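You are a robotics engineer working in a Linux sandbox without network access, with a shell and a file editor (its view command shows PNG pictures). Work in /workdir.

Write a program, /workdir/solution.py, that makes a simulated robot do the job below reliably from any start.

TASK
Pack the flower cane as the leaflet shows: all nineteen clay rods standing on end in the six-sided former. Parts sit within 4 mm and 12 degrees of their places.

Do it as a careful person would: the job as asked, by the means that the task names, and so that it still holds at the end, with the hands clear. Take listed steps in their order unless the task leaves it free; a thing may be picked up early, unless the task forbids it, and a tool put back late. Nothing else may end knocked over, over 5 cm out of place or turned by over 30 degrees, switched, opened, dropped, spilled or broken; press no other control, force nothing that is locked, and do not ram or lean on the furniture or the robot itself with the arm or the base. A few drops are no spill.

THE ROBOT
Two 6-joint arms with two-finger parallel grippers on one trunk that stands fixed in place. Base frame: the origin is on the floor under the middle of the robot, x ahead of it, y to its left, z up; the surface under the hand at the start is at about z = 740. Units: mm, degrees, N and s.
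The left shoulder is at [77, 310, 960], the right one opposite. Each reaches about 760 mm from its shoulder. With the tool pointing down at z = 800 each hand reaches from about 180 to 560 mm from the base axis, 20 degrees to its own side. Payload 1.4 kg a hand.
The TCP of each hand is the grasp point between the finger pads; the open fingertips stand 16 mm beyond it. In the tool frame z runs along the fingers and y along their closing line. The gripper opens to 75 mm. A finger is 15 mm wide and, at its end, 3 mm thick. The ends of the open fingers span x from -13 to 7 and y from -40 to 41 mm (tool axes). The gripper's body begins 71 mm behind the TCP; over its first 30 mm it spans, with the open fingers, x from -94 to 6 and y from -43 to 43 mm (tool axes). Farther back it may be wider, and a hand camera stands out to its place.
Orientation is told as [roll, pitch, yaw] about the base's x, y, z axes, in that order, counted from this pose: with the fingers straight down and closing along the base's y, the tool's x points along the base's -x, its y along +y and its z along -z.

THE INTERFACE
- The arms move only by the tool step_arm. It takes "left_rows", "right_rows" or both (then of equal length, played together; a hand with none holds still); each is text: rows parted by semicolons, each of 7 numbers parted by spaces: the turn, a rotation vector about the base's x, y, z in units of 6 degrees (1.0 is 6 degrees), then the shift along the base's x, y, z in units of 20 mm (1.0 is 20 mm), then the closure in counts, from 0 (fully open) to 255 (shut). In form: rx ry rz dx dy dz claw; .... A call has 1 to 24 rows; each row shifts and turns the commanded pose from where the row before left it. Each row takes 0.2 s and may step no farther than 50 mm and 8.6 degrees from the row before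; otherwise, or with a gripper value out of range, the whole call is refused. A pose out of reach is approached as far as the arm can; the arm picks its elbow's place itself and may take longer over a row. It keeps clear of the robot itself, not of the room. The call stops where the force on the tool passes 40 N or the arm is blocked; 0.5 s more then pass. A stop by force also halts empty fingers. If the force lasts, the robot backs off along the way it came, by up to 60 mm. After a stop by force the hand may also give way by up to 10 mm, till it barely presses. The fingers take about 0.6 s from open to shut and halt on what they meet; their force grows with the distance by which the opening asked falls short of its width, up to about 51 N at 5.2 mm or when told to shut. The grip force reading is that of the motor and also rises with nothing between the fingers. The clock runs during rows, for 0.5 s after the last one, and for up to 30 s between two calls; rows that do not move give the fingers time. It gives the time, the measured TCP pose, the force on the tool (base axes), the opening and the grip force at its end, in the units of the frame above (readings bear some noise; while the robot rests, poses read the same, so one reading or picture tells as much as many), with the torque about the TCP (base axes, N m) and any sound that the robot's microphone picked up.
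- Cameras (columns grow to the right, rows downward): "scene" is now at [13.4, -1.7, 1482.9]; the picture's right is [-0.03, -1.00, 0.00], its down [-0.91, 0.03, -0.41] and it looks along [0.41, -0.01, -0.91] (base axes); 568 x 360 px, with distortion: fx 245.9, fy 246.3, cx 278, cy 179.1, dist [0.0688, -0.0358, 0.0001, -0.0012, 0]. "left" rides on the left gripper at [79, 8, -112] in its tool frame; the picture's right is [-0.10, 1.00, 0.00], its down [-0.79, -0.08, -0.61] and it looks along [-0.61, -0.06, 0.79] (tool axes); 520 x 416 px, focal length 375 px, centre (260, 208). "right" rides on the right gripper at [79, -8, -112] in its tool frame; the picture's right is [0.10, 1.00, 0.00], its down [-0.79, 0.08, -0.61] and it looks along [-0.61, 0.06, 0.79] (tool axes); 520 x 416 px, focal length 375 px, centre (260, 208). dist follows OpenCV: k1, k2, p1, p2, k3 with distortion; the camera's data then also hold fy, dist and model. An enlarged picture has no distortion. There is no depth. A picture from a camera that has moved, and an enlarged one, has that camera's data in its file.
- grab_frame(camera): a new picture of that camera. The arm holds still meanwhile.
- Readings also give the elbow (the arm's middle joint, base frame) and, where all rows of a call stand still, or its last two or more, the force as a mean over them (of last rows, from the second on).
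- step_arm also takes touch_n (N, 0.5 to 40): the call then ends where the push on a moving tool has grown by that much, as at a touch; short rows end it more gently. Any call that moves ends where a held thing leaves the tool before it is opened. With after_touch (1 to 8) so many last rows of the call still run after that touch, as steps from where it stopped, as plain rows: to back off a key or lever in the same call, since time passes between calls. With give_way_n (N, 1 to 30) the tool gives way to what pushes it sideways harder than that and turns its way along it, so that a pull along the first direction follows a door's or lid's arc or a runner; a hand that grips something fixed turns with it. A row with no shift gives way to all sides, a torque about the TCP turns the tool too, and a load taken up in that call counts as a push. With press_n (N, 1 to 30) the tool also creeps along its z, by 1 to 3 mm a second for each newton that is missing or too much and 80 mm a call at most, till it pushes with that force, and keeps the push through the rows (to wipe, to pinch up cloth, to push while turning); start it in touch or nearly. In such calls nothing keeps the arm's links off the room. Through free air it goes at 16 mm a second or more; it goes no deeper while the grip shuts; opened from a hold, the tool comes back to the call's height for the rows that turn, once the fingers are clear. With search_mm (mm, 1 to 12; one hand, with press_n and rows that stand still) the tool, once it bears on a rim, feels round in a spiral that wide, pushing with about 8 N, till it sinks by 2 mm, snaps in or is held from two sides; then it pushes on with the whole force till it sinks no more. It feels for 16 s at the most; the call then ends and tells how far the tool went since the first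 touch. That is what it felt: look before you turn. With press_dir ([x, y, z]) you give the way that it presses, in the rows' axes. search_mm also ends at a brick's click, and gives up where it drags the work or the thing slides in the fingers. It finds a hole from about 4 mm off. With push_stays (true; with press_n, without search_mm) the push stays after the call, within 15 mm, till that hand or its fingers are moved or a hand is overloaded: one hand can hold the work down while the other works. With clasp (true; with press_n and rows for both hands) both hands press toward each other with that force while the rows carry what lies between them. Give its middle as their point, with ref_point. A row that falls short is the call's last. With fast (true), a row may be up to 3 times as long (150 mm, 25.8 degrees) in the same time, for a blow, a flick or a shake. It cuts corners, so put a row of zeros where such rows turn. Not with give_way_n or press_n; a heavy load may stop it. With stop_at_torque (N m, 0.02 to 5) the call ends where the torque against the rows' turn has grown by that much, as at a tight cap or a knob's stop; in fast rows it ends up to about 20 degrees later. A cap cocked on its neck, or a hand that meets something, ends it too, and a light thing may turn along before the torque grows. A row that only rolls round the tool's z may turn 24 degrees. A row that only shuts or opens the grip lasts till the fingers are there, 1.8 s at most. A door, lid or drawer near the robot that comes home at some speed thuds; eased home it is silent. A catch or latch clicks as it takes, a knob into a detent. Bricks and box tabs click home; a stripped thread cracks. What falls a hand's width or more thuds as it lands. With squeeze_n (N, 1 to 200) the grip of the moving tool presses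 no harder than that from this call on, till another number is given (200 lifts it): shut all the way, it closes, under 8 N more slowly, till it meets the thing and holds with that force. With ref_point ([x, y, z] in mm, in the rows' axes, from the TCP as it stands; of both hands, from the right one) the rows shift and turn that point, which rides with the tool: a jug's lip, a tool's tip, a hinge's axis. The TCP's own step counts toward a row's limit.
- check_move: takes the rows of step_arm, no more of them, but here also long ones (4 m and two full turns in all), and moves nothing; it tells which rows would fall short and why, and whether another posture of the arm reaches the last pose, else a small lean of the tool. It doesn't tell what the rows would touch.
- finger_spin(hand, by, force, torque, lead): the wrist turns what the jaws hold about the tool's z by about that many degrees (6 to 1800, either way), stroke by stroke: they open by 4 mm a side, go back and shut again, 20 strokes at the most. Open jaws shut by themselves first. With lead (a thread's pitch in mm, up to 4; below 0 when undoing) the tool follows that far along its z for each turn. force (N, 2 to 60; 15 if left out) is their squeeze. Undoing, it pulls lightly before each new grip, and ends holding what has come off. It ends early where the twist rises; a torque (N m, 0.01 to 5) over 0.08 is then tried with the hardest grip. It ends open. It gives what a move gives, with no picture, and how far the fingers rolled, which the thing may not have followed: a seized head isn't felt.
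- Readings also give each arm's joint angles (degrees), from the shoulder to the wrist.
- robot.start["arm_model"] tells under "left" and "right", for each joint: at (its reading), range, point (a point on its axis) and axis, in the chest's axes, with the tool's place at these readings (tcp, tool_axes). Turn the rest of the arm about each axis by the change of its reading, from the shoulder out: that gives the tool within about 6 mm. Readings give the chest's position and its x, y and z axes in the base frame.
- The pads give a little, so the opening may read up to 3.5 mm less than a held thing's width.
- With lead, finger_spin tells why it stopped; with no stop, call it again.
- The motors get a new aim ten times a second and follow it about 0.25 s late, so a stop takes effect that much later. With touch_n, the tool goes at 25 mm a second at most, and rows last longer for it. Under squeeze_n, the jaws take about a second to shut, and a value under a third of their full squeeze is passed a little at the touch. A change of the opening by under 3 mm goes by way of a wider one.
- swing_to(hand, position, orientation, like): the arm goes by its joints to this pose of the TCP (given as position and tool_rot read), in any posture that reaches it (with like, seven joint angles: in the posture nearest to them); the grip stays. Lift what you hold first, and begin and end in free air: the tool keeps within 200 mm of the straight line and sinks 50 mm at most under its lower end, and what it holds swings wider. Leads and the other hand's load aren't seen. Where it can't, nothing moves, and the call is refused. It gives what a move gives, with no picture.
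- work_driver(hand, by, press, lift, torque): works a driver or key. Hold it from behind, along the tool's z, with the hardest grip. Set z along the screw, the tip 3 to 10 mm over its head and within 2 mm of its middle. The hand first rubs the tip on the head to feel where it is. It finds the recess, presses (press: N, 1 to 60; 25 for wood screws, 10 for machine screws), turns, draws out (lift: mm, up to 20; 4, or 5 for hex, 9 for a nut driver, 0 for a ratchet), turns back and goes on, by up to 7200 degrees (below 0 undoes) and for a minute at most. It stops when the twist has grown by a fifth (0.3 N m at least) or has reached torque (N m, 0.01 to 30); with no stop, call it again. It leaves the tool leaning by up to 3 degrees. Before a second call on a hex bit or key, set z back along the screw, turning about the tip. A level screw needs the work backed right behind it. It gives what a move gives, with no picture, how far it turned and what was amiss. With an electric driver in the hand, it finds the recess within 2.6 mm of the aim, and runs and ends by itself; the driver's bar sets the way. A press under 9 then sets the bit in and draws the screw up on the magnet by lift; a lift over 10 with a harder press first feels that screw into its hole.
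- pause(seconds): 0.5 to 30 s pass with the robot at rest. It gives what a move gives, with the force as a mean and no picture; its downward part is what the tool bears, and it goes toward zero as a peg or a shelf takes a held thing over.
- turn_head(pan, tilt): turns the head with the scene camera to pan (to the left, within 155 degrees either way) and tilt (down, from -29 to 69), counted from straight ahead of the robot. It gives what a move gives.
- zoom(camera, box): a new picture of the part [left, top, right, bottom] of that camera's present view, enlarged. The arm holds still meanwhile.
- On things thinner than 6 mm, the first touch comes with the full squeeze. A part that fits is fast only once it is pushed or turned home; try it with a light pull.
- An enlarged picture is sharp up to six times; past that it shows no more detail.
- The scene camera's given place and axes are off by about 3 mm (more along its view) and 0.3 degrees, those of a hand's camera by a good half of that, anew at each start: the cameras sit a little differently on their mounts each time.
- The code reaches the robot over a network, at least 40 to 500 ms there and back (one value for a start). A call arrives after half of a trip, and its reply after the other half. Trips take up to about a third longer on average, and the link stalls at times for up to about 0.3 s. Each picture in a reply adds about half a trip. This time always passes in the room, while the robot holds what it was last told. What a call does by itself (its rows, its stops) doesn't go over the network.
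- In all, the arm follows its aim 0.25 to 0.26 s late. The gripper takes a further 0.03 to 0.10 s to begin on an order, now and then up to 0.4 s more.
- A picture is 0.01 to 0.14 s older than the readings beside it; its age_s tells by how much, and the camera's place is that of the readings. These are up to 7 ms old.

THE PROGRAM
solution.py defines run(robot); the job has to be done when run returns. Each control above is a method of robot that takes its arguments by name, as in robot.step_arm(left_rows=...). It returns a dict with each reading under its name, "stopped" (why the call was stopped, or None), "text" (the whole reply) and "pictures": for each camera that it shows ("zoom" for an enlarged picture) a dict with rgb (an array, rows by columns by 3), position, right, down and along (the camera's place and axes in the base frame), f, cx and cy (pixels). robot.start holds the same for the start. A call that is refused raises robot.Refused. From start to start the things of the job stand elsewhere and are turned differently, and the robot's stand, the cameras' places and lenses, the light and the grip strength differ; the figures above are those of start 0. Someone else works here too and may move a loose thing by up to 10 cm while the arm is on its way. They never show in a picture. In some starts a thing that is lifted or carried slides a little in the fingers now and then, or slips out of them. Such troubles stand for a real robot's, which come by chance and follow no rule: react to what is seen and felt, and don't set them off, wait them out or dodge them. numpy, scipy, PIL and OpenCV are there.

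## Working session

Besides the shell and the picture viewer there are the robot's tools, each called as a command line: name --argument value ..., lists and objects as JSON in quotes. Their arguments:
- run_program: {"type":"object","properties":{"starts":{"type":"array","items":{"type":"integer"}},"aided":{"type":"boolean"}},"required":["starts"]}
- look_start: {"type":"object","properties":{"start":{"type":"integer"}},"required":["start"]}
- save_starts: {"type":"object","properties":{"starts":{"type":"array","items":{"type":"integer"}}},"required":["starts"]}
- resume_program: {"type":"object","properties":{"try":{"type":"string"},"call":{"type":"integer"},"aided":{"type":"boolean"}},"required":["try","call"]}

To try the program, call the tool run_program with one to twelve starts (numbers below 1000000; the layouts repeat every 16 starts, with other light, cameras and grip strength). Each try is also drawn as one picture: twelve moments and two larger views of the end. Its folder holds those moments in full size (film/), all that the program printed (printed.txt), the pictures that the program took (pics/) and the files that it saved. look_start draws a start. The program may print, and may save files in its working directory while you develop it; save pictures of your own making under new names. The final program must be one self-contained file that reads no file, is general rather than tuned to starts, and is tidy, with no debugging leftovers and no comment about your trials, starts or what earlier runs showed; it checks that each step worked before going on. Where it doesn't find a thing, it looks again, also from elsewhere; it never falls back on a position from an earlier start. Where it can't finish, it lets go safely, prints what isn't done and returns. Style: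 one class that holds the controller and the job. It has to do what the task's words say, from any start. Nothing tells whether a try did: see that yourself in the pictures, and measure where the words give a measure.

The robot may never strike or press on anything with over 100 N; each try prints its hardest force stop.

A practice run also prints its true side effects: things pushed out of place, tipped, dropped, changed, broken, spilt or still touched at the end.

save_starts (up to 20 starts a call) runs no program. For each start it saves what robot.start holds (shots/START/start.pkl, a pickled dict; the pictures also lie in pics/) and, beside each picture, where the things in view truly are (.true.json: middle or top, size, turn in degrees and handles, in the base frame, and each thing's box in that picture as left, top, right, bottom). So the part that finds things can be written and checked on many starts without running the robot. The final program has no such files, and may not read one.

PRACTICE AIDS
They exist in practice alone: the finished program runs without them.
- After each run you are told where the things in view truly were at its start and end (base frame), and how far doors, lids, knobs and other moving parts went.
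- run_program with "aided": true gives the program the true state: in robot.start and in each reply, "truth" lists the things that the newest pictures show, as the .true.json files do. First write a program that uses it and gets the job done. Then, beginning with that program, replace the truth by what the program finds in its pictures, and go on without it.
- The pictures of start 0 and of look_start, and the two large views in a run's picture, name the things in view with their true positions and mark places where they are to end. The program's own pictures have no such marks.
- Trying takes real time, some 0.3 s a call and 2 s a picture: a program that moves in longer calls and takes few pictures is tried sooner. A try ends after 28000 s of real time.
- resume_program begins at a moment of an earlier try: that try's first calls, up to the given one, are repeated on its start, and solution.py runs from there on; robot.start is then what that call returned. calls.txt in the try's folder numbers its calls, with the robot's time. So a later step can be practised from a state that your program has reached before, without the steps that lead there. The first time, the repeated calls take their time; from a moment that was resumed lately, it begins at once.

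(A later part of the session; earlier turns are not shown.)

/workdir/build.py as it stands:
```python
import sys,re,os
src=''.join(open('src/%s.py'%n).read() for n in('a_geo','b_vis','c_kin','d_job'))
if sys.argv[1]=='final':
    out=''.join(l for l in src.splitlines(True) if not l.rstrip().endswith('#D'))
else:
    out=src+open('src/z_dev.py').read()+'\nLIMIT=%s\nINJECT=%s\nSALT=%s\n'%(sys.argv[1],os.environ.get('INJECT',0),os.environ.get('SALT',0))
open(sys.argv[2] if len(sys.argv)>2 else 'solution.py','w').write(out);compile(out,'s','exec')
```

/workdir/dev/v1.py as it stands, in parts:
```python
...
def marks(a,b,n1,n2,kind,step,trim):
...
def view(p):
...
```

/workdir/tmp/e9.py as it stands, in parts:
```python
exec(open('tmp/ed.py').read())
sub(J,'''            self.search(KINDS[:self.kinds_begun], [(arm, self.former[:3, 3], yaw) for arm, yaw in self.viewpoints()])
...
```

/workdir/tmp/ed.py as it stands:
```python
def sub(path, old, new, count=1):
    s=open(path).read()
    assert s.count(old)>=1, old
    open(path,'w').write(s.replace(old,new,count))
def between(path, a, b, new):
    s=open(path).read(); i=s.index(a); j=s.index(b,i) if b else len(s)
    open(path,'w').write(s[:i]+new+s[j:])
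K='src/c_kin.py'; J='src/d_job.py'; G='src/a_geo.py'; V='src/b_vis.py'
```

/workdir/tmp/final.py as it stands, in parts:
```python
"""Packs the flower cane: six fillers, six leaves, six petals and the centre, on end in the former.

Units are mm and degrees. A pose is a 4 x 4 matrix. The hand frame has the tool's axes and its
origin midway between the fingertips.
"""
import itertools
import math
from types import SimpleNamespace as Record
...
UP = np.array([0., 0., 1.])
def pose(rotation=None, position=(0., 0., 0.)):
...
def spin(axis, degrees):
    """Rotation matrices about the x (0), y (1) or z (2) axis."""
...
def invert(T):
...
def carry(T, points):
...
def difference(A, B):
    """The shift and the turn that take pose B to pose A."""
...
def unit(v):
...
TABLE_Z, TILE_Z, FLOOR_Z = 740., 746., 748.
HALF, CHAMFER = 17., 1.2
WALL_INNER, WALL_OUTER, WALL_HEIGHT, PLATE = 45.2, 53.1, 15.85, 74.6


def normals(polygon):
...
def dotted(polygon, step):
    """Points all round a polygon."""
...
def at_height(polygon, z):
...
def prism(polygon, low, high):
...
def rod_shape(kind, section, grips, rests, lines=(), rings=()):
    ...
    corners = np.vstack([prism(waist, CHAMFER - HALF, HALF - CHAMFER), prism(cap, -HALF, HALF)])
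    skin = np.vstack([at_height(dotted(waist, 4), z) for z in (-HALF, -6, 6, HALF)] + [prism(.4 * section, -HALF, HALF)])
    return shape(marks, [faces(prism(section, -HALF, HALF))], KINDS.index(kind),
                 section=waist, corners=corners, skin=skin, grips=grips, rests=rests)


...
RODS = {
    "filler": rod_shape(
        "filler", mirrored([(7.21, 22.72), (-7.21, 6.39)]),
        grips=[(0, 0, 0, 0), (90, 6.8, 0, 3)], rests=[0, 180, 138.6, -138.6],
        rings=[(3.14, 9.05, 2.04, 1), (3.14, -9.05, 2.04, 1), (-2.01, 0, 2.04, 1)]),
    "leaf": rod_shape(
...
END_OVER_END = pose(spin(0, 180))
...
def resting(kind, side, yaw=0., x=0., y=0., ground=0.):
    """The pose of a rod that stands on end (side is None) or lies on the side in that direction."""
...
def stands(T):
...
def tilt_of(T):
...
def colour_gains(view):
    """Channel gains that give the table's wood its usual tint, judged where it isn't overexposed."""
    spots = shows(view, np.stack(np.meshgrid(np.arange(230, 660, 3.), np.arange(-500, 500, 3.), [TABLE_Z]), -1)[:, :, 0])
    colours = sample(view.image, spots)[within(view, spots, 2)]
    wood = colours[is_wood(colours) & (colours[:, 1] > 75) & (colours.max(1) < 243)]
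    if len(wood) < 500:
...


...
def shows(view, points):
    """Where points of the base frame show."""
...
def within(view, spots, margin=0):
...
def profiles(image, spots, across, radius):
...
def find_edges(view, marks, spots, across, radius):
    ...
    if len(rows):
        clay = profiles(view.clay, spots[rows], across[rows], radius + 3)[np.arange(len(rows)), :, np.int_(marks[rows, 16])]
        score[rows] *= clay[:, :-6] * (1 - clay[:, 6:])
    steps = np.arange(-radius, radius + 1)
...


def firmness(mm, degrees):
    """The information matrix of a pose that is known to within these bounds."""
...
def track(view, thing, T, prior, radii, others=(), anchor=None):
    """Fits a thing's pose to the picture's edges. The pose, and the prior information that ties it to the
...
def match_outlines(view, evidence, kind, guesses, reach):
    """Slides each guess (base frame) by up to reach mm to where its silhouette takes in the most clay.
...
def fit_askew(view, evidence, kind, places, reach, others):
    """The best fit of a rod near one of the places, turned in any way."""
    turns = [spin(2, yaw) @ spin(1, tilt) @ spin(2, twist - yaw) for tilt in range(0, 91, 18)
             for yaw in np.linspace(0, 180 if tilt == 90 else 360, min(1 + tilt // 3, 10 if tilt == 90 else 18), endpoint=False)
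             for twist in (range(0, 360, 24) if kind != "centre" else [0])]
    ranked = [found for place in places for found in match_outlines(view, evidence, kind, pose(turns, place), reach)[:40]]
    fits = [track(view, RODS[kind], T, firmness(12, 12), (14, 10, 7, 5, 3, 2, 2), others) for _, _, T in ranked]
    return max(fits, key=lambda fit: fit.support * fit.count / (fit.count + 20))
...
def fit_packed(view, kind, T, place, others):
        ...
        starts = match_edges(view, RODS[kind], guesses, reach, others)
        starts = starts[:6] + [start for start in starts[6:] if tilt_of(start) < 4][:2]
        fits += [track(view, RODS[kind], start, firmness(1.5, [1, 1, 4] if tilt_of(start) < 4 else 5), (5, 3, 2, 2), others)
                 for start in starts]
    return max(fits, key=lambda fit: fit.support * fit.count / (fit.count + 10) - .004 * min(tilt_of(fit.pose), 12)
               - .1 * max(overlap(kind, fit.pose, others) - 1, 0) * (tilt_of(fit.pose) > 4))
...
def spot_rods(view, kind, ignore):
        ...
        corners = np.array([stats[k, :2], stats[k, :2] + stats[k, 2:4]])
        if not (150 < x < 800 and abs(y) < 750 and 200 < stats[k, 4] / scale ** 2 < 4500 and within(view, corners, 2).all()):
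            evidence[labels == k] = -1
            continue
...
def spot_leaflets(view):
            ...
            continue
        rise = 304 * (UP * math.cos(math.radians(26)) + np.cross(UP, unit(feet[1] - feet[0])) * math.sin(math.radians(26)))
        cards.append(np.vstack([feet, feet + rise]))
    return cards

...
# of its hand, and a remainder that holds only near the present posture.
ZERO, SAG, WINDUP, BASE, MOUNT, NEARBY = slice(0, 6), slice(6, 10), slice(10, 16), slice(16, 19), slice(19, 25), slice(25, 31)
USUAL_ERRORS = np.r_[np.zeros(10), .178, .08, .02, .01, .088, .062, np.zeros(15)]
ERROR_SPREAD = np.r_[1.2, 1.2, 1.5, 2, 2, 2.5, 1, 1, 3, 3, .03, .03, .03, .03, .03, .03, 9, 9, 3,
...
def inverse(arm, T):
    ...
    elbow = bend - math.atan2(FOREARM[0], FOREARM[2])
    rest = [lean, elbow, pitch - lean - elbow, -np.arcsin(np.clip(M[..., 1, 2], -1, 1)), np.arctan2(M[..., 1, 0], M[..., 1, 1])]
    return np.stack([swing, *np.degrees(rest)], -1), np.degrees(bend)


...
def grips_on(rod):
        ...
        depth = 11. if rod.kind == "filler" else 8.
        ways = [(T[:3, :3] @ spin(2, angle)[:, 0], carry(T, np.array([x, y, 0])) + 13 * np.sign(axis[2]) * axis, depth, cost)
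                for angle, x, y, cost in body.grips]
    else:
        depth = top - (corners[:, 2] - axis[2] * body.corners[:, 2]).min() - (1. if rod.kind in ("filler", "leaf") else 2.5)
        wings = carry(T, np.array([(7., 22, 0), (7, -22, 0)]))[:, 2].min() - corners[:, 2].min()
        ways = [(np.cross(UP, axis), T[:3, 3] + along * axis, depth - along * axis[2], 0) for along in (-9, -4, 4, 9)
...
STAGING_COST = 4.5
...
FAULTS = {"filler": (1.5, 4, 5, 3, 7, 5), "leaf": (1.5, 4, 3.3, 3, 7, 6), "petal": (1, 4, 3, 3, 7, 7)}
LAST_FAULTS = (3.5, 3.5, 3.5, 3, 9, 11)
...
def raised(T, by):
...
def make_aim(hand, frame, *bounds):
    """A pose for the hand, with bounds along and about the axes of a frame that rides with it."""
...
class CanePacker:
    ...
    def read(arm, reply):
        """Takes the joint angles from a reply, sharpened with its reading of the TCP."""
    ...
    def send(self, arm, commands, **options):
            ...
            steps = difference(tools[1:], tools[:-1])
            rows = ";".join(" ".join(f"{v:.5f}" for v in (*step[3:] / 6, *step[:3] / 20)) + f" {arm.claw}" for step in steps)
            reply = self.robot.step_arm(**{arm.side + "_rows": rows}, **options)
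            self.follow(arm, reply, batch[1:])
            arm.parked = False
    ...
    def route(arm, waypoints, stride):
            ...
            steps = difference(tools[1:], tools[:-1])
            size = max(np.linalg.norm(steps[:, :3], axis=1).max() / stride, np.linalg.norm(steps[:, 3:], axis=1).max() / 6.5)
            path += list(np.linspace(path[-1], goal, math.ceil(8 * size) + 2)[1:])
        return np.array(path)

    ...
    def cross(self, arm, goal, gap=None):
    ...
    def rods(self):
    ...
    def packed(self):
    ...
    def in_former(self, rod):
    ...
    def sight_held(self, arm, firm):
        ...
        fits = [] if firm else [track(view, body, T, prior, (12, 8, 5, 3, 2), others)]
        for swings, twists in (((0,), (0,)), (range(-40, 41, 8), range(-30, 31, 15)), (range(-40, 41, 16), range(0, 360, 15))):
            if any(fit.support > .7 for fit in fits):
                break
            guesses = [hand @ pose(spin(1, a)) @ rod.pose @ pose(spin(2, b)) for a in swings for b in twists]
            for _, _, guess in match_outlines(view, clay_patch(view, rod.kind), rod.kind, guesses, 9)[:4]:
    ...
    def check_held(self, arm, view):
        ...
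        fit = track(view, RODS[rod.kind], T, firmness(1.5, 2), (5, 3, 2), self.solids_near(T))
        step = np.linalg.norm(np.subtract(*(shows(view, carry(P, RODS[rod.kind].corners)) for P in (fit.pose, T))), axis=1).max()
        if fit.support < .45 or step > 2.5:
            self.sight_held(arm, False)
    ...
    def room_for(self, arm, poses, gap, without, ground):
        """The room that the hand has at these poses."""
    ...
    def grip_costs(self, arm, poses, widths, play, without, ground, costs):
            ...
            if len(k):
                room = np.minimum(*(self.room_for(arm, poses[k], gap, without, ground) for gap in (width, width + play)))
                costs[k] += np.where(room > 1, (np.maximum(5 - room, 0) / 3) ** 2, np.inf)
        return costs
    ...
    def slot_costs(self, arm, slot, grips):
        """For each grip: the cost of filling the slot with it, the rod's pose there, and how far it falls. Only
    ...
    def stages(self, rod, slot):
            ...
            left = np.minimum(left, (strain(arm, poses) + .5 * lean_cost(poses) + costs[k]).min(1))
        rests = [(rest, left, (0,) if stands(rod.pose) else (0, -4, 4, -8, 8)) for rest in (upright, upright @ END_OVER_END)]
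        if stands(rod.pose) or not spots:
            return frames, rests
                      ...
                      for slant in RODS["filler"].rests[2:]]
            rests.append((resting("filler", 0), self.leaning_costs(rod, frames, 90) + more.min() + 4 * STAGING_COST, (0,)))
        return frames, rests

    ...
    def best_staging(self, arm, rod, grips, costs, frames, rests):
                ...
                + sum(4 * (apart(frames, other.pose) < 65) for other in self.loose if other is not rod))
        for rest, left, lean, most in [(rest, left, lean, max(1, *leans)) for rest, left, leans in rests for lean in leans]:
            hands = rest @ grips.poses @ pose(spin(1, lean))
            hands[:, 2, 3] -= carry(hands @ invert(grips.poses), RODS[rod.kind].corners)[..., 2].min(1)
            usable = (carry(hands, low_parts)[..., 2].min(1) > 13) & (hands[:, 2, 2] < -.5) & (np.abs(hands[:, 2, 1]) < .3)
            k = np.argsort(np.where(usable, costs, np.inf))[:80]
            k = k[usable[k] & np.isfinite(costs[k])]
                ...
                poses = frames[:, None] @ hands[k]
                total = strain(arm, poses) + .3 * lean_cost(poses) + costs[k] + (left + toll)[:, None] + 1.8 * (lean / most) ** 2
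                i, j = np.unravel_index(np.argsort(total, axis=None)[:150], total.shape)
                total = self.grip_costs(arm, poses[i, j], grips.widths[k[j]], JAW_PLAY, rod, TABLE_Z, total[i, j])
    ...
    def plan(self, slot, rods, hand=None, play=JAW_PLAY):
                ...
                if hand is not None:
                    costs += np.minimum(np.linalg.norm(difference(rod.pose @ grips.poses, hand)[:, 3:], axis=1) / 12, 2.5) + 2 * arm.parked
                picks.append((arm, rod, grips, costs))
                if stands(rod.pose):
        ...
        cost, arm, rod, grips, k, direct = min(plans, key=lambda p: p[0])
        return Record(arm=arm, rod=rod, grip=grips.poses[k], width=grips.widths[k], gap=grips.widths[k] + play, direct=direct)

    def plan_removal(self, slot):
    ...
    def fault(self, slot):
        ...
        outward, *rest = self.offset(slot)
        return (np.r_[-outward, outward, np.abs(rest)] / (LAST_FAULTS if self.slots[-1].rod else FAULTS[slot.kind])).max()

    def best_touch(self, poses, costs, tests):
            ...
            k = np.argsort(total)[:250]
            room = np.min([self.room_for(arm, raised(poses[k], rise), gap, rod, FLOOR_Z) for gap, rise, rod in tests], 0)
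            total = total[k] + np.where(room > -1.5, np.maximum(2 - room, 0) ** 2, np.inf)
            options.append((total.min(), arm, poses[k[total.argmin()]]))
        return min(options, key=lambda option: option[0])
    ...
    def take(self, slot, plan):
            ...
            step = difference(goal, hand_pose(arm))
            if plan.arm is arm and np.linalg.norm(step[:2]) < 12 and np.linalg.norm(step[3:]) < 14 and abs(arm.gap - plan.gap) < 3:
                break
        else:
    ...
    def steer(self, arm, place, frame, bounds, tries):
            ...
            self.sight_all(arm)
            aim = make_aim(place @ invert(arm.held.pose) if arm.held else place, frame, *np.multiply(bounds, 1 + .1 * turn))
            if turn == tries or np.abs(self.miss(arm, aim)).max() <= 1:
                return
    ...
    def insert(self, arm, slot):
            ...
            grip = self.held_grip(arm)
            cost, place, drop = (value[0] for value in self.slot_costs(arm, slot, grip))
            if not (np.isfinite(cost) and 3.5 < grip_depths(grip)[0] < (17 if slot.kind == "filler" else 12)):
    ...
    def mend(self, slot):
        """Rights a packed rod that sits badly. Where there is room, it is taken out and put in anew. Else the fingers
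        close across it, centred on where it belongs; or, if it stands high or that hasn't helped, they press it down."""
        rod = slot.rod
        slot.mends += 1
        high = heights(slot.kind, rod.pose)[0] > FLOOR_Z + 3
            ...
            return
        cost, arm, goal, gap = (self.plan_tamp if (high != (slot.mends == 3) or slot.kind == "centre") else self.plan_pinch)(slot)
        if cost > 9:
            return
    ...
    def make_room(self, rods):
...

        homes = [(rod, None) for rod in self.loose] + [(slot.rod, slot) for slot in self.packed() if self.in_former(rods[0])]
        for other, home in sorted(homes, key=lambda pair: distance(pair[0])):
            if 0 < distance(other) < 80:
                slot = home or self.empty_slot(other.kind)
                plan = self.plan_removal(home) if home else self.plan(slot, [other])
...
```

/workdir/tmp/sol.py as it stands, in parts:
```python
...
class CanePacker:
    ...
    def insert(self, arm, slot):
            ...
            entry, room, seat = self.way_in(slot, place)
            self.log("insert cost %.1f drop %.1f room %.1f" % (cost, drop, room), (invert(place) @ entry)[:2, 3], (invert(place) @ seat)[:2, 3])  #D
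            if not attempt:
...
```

```bash
cd /workdir && python build.py 19 tmp/before.py && python - <<'E'
exec(open('tmp/ed.py').read())
sub(G,'''"""Packs the flower cane: six fillers, six leaves, six petals and the centre, on end in the former.

Units''','''"""Packs the flower cane: six fillers, six leaves, six petals and the centre, on end in the former.

The head's camera finds the former and the rods. The hands' cameras then measure each rod before it is
taken, as it is held and once it is packed, and they correct the arms' readings against the former. A
rod that lies, or is turned so that one grip won't do, is first put down on the table and taken anew.

Units''')
sub(G,'''    skin = np.vstack([at_height(dotted(waist, 4), z) for z in (-HALF, -6, 6, HALF)] + [prism(.4 * section, -HALF, HALF)])
''','''    skin = np.vstack([at_height(dotted(waist, 4), z) for z in (-HALF, -6, 6, HALF)]
                     + [prism(.4 * section, -HALF, HALF)])
''')
sub(V,'''    spots = shows(view, np.stack(np.meshgrid(np.arange(230, 660, 3.), np.arange(-500, 500, 3.), [TABLE_Z]), -1)[:, :, 0])
''','''    table = np.stack(np.meshgrid(np.arange(230, 660, 3.), np.arange(-500, 500, 3.), [TABLE_Z]), -1)[:, :, 0]
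    spots = shows(view, table)
''')
sub(V,'''        clay = profiles(view.clay, spots[rows], across[rows], radius + 3)[np.arange(len(rows)), :, np.int_(marks[rows, 16])]
''','''        clays = profiles(view.clay, spots[rows], across[rows], radius + 3)
        clay = clays[np.arange(len(rows)), :, np.int_(marks[rows, 16])]
''')
sub(V,'''    turns = [spin(2, yaw) @ spin(1, tilt) @ spin(2, twist - yaw) for tilt in range(0, 91, 18)
             for yaw in np.linspace(0, 180 if tilt == 90 else 360, min(1 + tilt // 3, 10 if tilt == 90 else 18), endpoint=False)
             for twist in (range(0, 360, 24) if kind != "centre" else [0])]
    ranked = [found for place in places for found in match_outlines(view, evidence, kind, pose(turns, place), reach)[:40]]
''','''    leans = [(tilt, yaw) for tilt in range(0, 90, 18)
             for yaw in np.linspace(0, 360, min(1 + tilt // 3, 18), endpoint=False)]
    leans += [(90, yaw) for yaw in range(0, 180, 18)]
    turns = [spin(2, yaw) @ spin(1, tilt) @ spin(2, twist - yaw) for tilt, yaw in leans
             for twist in (range(0, 360, 24) if kind != "centre" else [0])]
    ranked = [found for place in places
              for found in match_outlines(view, evidence, kind, pose(turns, place), reach)[:40]]
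''')
sub(V,'''        starts = starts[:6] + [start for start in starts[6:] if tilt_of(start) < 4][:2]
        fits += [track(view, RODS[kind], start, firmness(1.5, [1, 1, 4] if tilt_of(start) < 4 else 5), (5, 3, 2, 2), others)
                 for start in starts]
''','''        for start in starts[:6] + [start for start in starts[6:] if tilt_of(start) < 4][:2]:
            prior = firmness(1.5, [1, 1, 4] if tilt_of(start) < 4 else 5)
            fits.append(track(view, RODS[kind], start, prior, (5, 3, 2, 2), others))
''')
sub(V,'''        if not (150 < x < 800 and abs(y) < 750 and 200 < stats[k, 4] / scale ** 2 < 4500 and within(view, corners, 2).all()):
''','''        on_table = 150 < x < 800 and abs(y) < 750
        if not (on_table and 200 < stats[k, 4] / scale ** 2 < 4500 and within(view, corners, 2).all()):
''')
sub(V,'''        rise = 304 * (UP * math.cos(math.radians(26)) + np.cross(UP, unit(feet[1] - feet[0])) * math.sin(math.radians(26)))
        cards.append(np.vstack([feet, feet + rise]))
''','''        back, lean = np.cross(UP, unit(feet[1] - feet[0])), math.radians(CARD_LEAN)
        cards.append(np.vstack([feet, feet + CARD_HEIGHT * (UP * math.cos(lean) + back * math.sin(lean))]))
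''')
sub(G,'''WALL_INNER, WALL_OUTER, WALL_HEIGHT, PLATE = 45.2, 53.1, 15.85, 74.6
''','''WALL_INNER, WALL_OUTER, WALL_HEIGHT, PLATE = 45.2, 53.1, 15.85, 74.6
CARD_HEIGHT, CARD_LEAN = 304., 26.
''')
sub(K,'''ZERO, SAG, WINDUP, BASE, MOUNT, NEARBY = slice(0, 6), slice(6, 10), slice(10, 16), slice(16, 19), slice(19, 25), slice(25, 31)
''','''ZERO, SAG, WINDUP = slice(0, 6), slice(6, 10), slice(10, 16)
BASE, MOUNT, NEARBY = slice(16, 19), slice(19, 25), slice(25, 31)
''')
sub(K,'''    rest = [lean, elbow, pitch - lean - elbow, -np.arcsin(np.clip(M[..., 1, 2], -1, 1)), np.arctan2(M[..., 1, 0], M[..., 1, 1])]
    return np.stack([swing, *np.degrees(rest)], -1), np.degrees(bend)
''','''    side, roll = -np.arcsin(np.clip(M[..., 1, 2], -1, 1)), np.arctan2(M[..., 1, 0], M[..., 1, 1])
    return np.stack([swing, *np.degrees([lean, elbow, pitch - lean - elbow, side, roll])], -1), np.degrees(bend)
''')
sub(K,'''        ways = [(T[:3, :3] @ spin(2, angle)[:, 0], carry(T, np.array([x, y, 0])) + 13 * np.sign(axis[2]) * axis, depth, cost)
''','''        to_top = 13 * np.sign(axis[2]) * axis
        ways = [(T[:3, :3] @ spin(2, angle)[:, 0], carry(T, np.array([x, y, 0])) + to_top, depth, cost)
''')
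sub(K,'''        depth = top - (corners[:, 2] - axis[2] * body.corners[:, 2]).min() - (1. if rod.kind in ("filler", "leaf") else 2.5)
''','''        off_ground = 1. if rod.kind in ("filler", "leaf") else 2.5
        depth = top - (corners[:, 2] - axis[2] * body.corners[:, 2]).min() - off_ground
''')
sub(J,'''            rows = ";".join(" ".join(f"{v:.5f}" for v in (*step[3:] / 6, *step[:3] / 20)) + f" {arm.claw}" for step in steps)
''','''            rows = ";".join(" ".join(f"{v:.5f}" for v in (*step[3:] / 6, *step[:3] / 20)) + f" {arm.claw}"
                            for step in steps)
''')
sub(J,'''            size = max(np.linalg.norm(steps[:, :3], axis=1).max() / stride, np.linalg.norm(steps[:, 3:], axis=1).max() / 6.5)
''','''            size = max(np.linalg.norm(steps[:, :3], axis=1).max() / stride,
                       np.linalg.norm(steps[:, 3:], axis=1).max() / 6.5)
''')
sub(J,'''        for swings, twists in (((0,), (0,)), (range(-40, 41, 8), range(-30, 31, 15)), (range(-40, 41, 16), range(0, 360, 15))):
''','''        for swings, twists in (((0,), (0,)),
                               (range(-40, 41, 8), range(-30, 31, 15)),
                               (range(-40, 41, 16), range(0, 360, 15))):
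''')
sub(J,'''        step = np.linalg.norm(np.subtract(*(shows(view, carry(P, RODS[rod.kind].corners)) for P in (fit.pose, T))), axis=1).max()
''','''        seen, expected = (shows(view, carry(P, RODS[rod.kind].corners)) for P in (fit.pose, T))
        step = np.linalg.norm(seen - expected, axis=1).max()
''')
sub(J,'''                room = np.minimum(*(self.room_for(arm, poses[k], gap, without, ground) for gap in (width, width + play)))
''','''                room = np.minimum(self.room_for(arm, poses[k], width, without, ground),
                                  self.room_for(arm, poses[k], width + play, without, ground))
''')
sub(J,'''        rests = [(rest, left, (0,) if stands(rod.pose) else (0, -4, 4, -8, 8)) for rest in (upright, upright @ END_OVER_END)]
''','''        leans = (0,) if stands(rod.pose) else (0, -4, 4, -8, 8)
        rests = [(upright, left, leans), (upright @ END_OVER_END, left, leans)]
''')
sub(J,'''            rests.append((resting("filler", 0), self.leaning_costs(rod, frames, 90) + more.min() + 4 * STAGING_COST, (0,)))
''','''            rolling = self.leaning_costs(rod, frames, 90) + more.min() + 4 * STAGING_COST
            rests.append((resting("filler", 0), rolling, (0,)))
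''')
sub(J,'''        for rest, left, lean, most in [(rest, left, lean, max(1, *leans)) for rest, left, leans in rests for lean in leans]:
''','''        ways = [(rest, left, lean, 1.8 * (lean / max(1, *leans)) ** 2) for rest, left, leans in rests for lean in leans]
        for rest, left, lean, risk in ways:
''')
sub(J,'''            usable = (carry(hands, low_parts)[..., 2].min(1) > 13) & (hands[:, 2, 2] < -.5) & (np.abs(hands[:, 2, 1]) < .3)
''','''            usable = ((carry(hands, low_parts)[..., 2].min(1) > 13)
                      & (hands[:, 2, 2] < -.5) & (np.abs(hands[:, 2, 1]) < .3))
''')
sub(J,'''(left + toll)[:, None] + 1.8 * (lean / most) ** 2
''','''(left + toll)[:, None] + risk
''')
sub(J,'''                    costs += np.minimum(np.linalg.norm(difference(rod.pose @ grips.poses, hand)[:, 3:], axis=1) / 12, 2.5) + 2 * arm.parked
''','''                    turns = np.linalg.norm(difference(rod.pose @ grips.poses, hand)[:, 3:], axis=1)
                    costs += np.minimum(turns / 12, 2.5) + 2 * arm.parked
''')
sub(J,'''        return Record(arm=arm, rod=rod, grip=grips.poses[k], width=grips.widths[k], gap=grips.widths[k] + play, direct=direct)
''','''        width = grips.widths[k]
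        return Record(arm=arm, rod=rod, grip=grips.poses[k], width=width, gap=width + play, direct=direct)
''')
sub(J,'''        return (np.r_[-outward, outward, np.abs(rest)] / (LAST_FAULTS if self.slots[-1].rod else FAULTS[slot.kind])).max()
''','''        limits = LAST_FAULTS if self.slots[-1].rod else FAULTS[slot.kind]
        return (np.r_[-outward, outward, np.abs(rest)] / limits).max()
''')
sub(J,'''            room = np.min([self.room_for(arm, raised(poses[k], rise), gap, rod, FLOOR_Z) for gap, rise, rod in tests], 0)
''','''            room = np.min([self.room_for(arm, raised(poses[k], rise), gap, rod, FLOOR_Z)
                           for gap, rise, rod in tests], 0)
''')
sub(J,'''            if plan.arm is arm and np.linalg.norm(step[:2]) < 12 and np.linalg.norm(step[3:]) < 14 and abs(arm.gap - plan.gap) < 3:
''','''            in_line = np.linalg.norm(step[:2]) < 12 and np.linalg.norm(step[3:]) < 14
            if plan.arm is arm and in_line and abs(arm.gap - plan.gap) < 3:
''')
sub(J,'''            aim = make_aim(place @ invert(arm.held.pose) if arm.held else place, frame, *np.multiply(bounds, 1 + .1 * turn))
''','''            hand = place @ invert(arm.held.pose) if arm.held else place
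            aim = make_aim(hand, frame, *np.multiply(bounds, 1 + .1 * turn))
''')
sub(J,'''        """Rights a packed rod that sits badly. Where there is room, it is taken out and put in anew. Else the fingers
        close across it, centred on where it belongs; or, if it stands high or that hasn't helped, they press it down."""
''','''        """Rights a packed rod that sits badly. Where there is room, it is taken out and put in anew. Else the
        fingers close across it, centred on where it belongs; or, if it stands high or that hasn't helped, they
        press it down."""
''')
sub(J,'''        cost, arm, goal, gap = (self.plan_tamp if (high != (slot.mends == 3) or slot.kind == "centre") else self.plan_pinch)(slot)
''','''        press = high != (slot.mends == 3) or slot.kind == "centre"
        cost, arm, goal, gap = self.plan_tamp(slot) if press else self.plan_pinch(slot)
''')
sub(J,'''        homes = [(rod, None) for rod in self.loose] + [(slot.rod, slot) for slot in self.packed() if self.in_former(rods[0])]
''','''        homes = [(rod, None) for rod in self.loose]
        if self.in_former(rods[0]):
            homes += [(slot.rod, slot) for slot in self.packed()]
''')
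sub(J,'cost, place, drop = (value[0] for value in self.slot_costs(arm, slot, grip))','cost, place, _ = (value[0] for value in self.slot_costs(arm, slot, grip))')
sub(J,'"insert cost %.1f drop %.1f room %.1f" % (cost, drop, room)','"insert cost %.1f drop %.1f room %.1f" % (cost, _, room)')
E
python build.py final tmp/final.py; python tmp/lint.py tmp/final.py; awk 'length>120' tmp/final.py; cat tmp/t_plan.py | head -40
```

```text
unread fields []
unknown self attrs set()
2068 lines; >120: 0 max 120
[]
import sys,glob,os
exec(open('tmp/sol.py').read())
class Fake:
    Refused=KeyError
    def __init__(s,st,log):
        s.start=st;s.calls=[];s.P=[l for l in log if l[0]=='grab_frame'][0][2];s.Z=[l[2] for l in log if l[0]=='zoom' and l[1]['camera']=='scene']
    def turn_head(s,**k):pass
    def grab_frame(s,**k):return s.P
    def zoom(s,**k):return s.Z.pop(0)
def surveyed(f):
    st,log=pickle.load(open(f,'rb'));j=Dev(Fake(st,log));j.log=lambda *a:0
    for a in j.arms:a.parked=True
    j.survey();return j
if __name__=='__main__':
 for f in sorted(glob.glob('runs/01[01]*/log.pkl')):
    if sys.argv[1:] and f[14:17] not in sys.argv[1:]: continue
    t0=time.time();j=surveyed(f);out=[];n=len(j.loose)
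    while j.open_slots():
        slot=j.next_slot();rods=j.stock(slot.kind);s=''
        for _ in range(4):
            p=j.plan(slot,rods)
            if not p: s+='FAIL';break
            for a in j.arms:a.parked=a is not p.arm
            s+=p.arm.side[0].upper()+'%d'%np.degrees(np.arcsin(-(p.rod.pose@p.grip)[2,0])).round()+('' if stands(p.rod.pose) else 'ly')+('w' if p.width>30 else 'n' if p.width<18 and slot.kind=='leaf' else '')+('T' if p.gap-p.width<10 else '')
            j.loose=[r for r in j.loose if r is not p.rod]
            if p.direct: break
            g=Record(poses=p.grip[None],widths=np.array([p.width]),costs=np.zeros(1))
            c,_,pl,rest=j.best_staging(p.arm,p.rod,g,np.zeros(1),*j.stages(p.rod,slot));lean=np.linalg.norm(difference(pl,rest)[3:])
            rods=[make_rod(slot.kind,rest)];j.loose+=rods;s+='>' if lean<1 else '(%.0f)>'%lean
        slot.rod=make_rod(slot.kind,j.former@slot.place);out.append(s)
    print(f[14:17],int(f[14:17])%16,j.former[:2,3].round(),n,len(j.spots),'%.0fs'%(time.time()-t0),' '.join(out),flush=True)
```

```bash
cd /workdir && export OMP_NUM_THREADS=1 && python build.py 19 tmp/sol.py && sed 's#tmp/sol.py#tmp/before.py#' tmp/t_plan.py > tmp/t_plan_b.py && (timeout 500 python tmp/t_plan_b.py 161 171 101 > tmp/p1.txt 2>&1 & timeout 500 python tmp/t_plan.py 161 171 101 > tmp/p2.txt 2>&1; wait) ; cat tmp/p1.txt tmp/p2.txt | cut -c1-220; python build.py final && python tmp/lint.py solution.py && rm -rf src_028 && cp -r src src_028
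```

```text
101 5 [ 468. -161.] 19 27 25s R10 R5 R0 R0 R0>R0 R0 R0>R10 R10 L45 L50 L0>R10 R-35ly(8)>R5 R5 R0 R0 R5 R25 R30 L45
161 1 [471. -47.] 19 49 33s L45 R0>R20 R20 R5>R10 R10 R0 R30 R-15 L-5 L0>R20 L25 R40ly(8)>R5 L5>L30 L40 L30 L35 L0>R15 L25 L25
171 11 [ 467. -154.] 19 26 31s R0 R10 R0>R10 R5 R10>R0 R10 R0>R10 R5 R15 L45 L0>R0 L-5n>R5 R5 R5 R5 R20 R20 R25 L45ly(4)>R0
101 5 [ 468. -161.] 19 27 25s R10 R5 R0 R0 R0>R0 R0 R0>R10 R10 L45 L50 L0>R10 R-35ly(8)>R5 R5 R0 R0 R5 R25 R30 L45
161 1 [471. -47.] 19 49 33s L45 R0>R20 R20 R5>R10 R10 R0 R30 R-15 L-5 L0>R20 L25 R40ly(8)>R5 L5>L30 L40 L30 L35 L0>R15 L25 L25
171 11 [ 467. -154.] 19 26 31s R0 R10 R0>R10 R5 R10>R0 R10 R0>R10 R5 R15 L45 L0>R0 L-5n>R5 R5 R5 R5 R20 R20 R25 L45ly(4)>R0
unread fields []
unknown self attrs set()
2068 lines; >120: 0 max 120
[]
```

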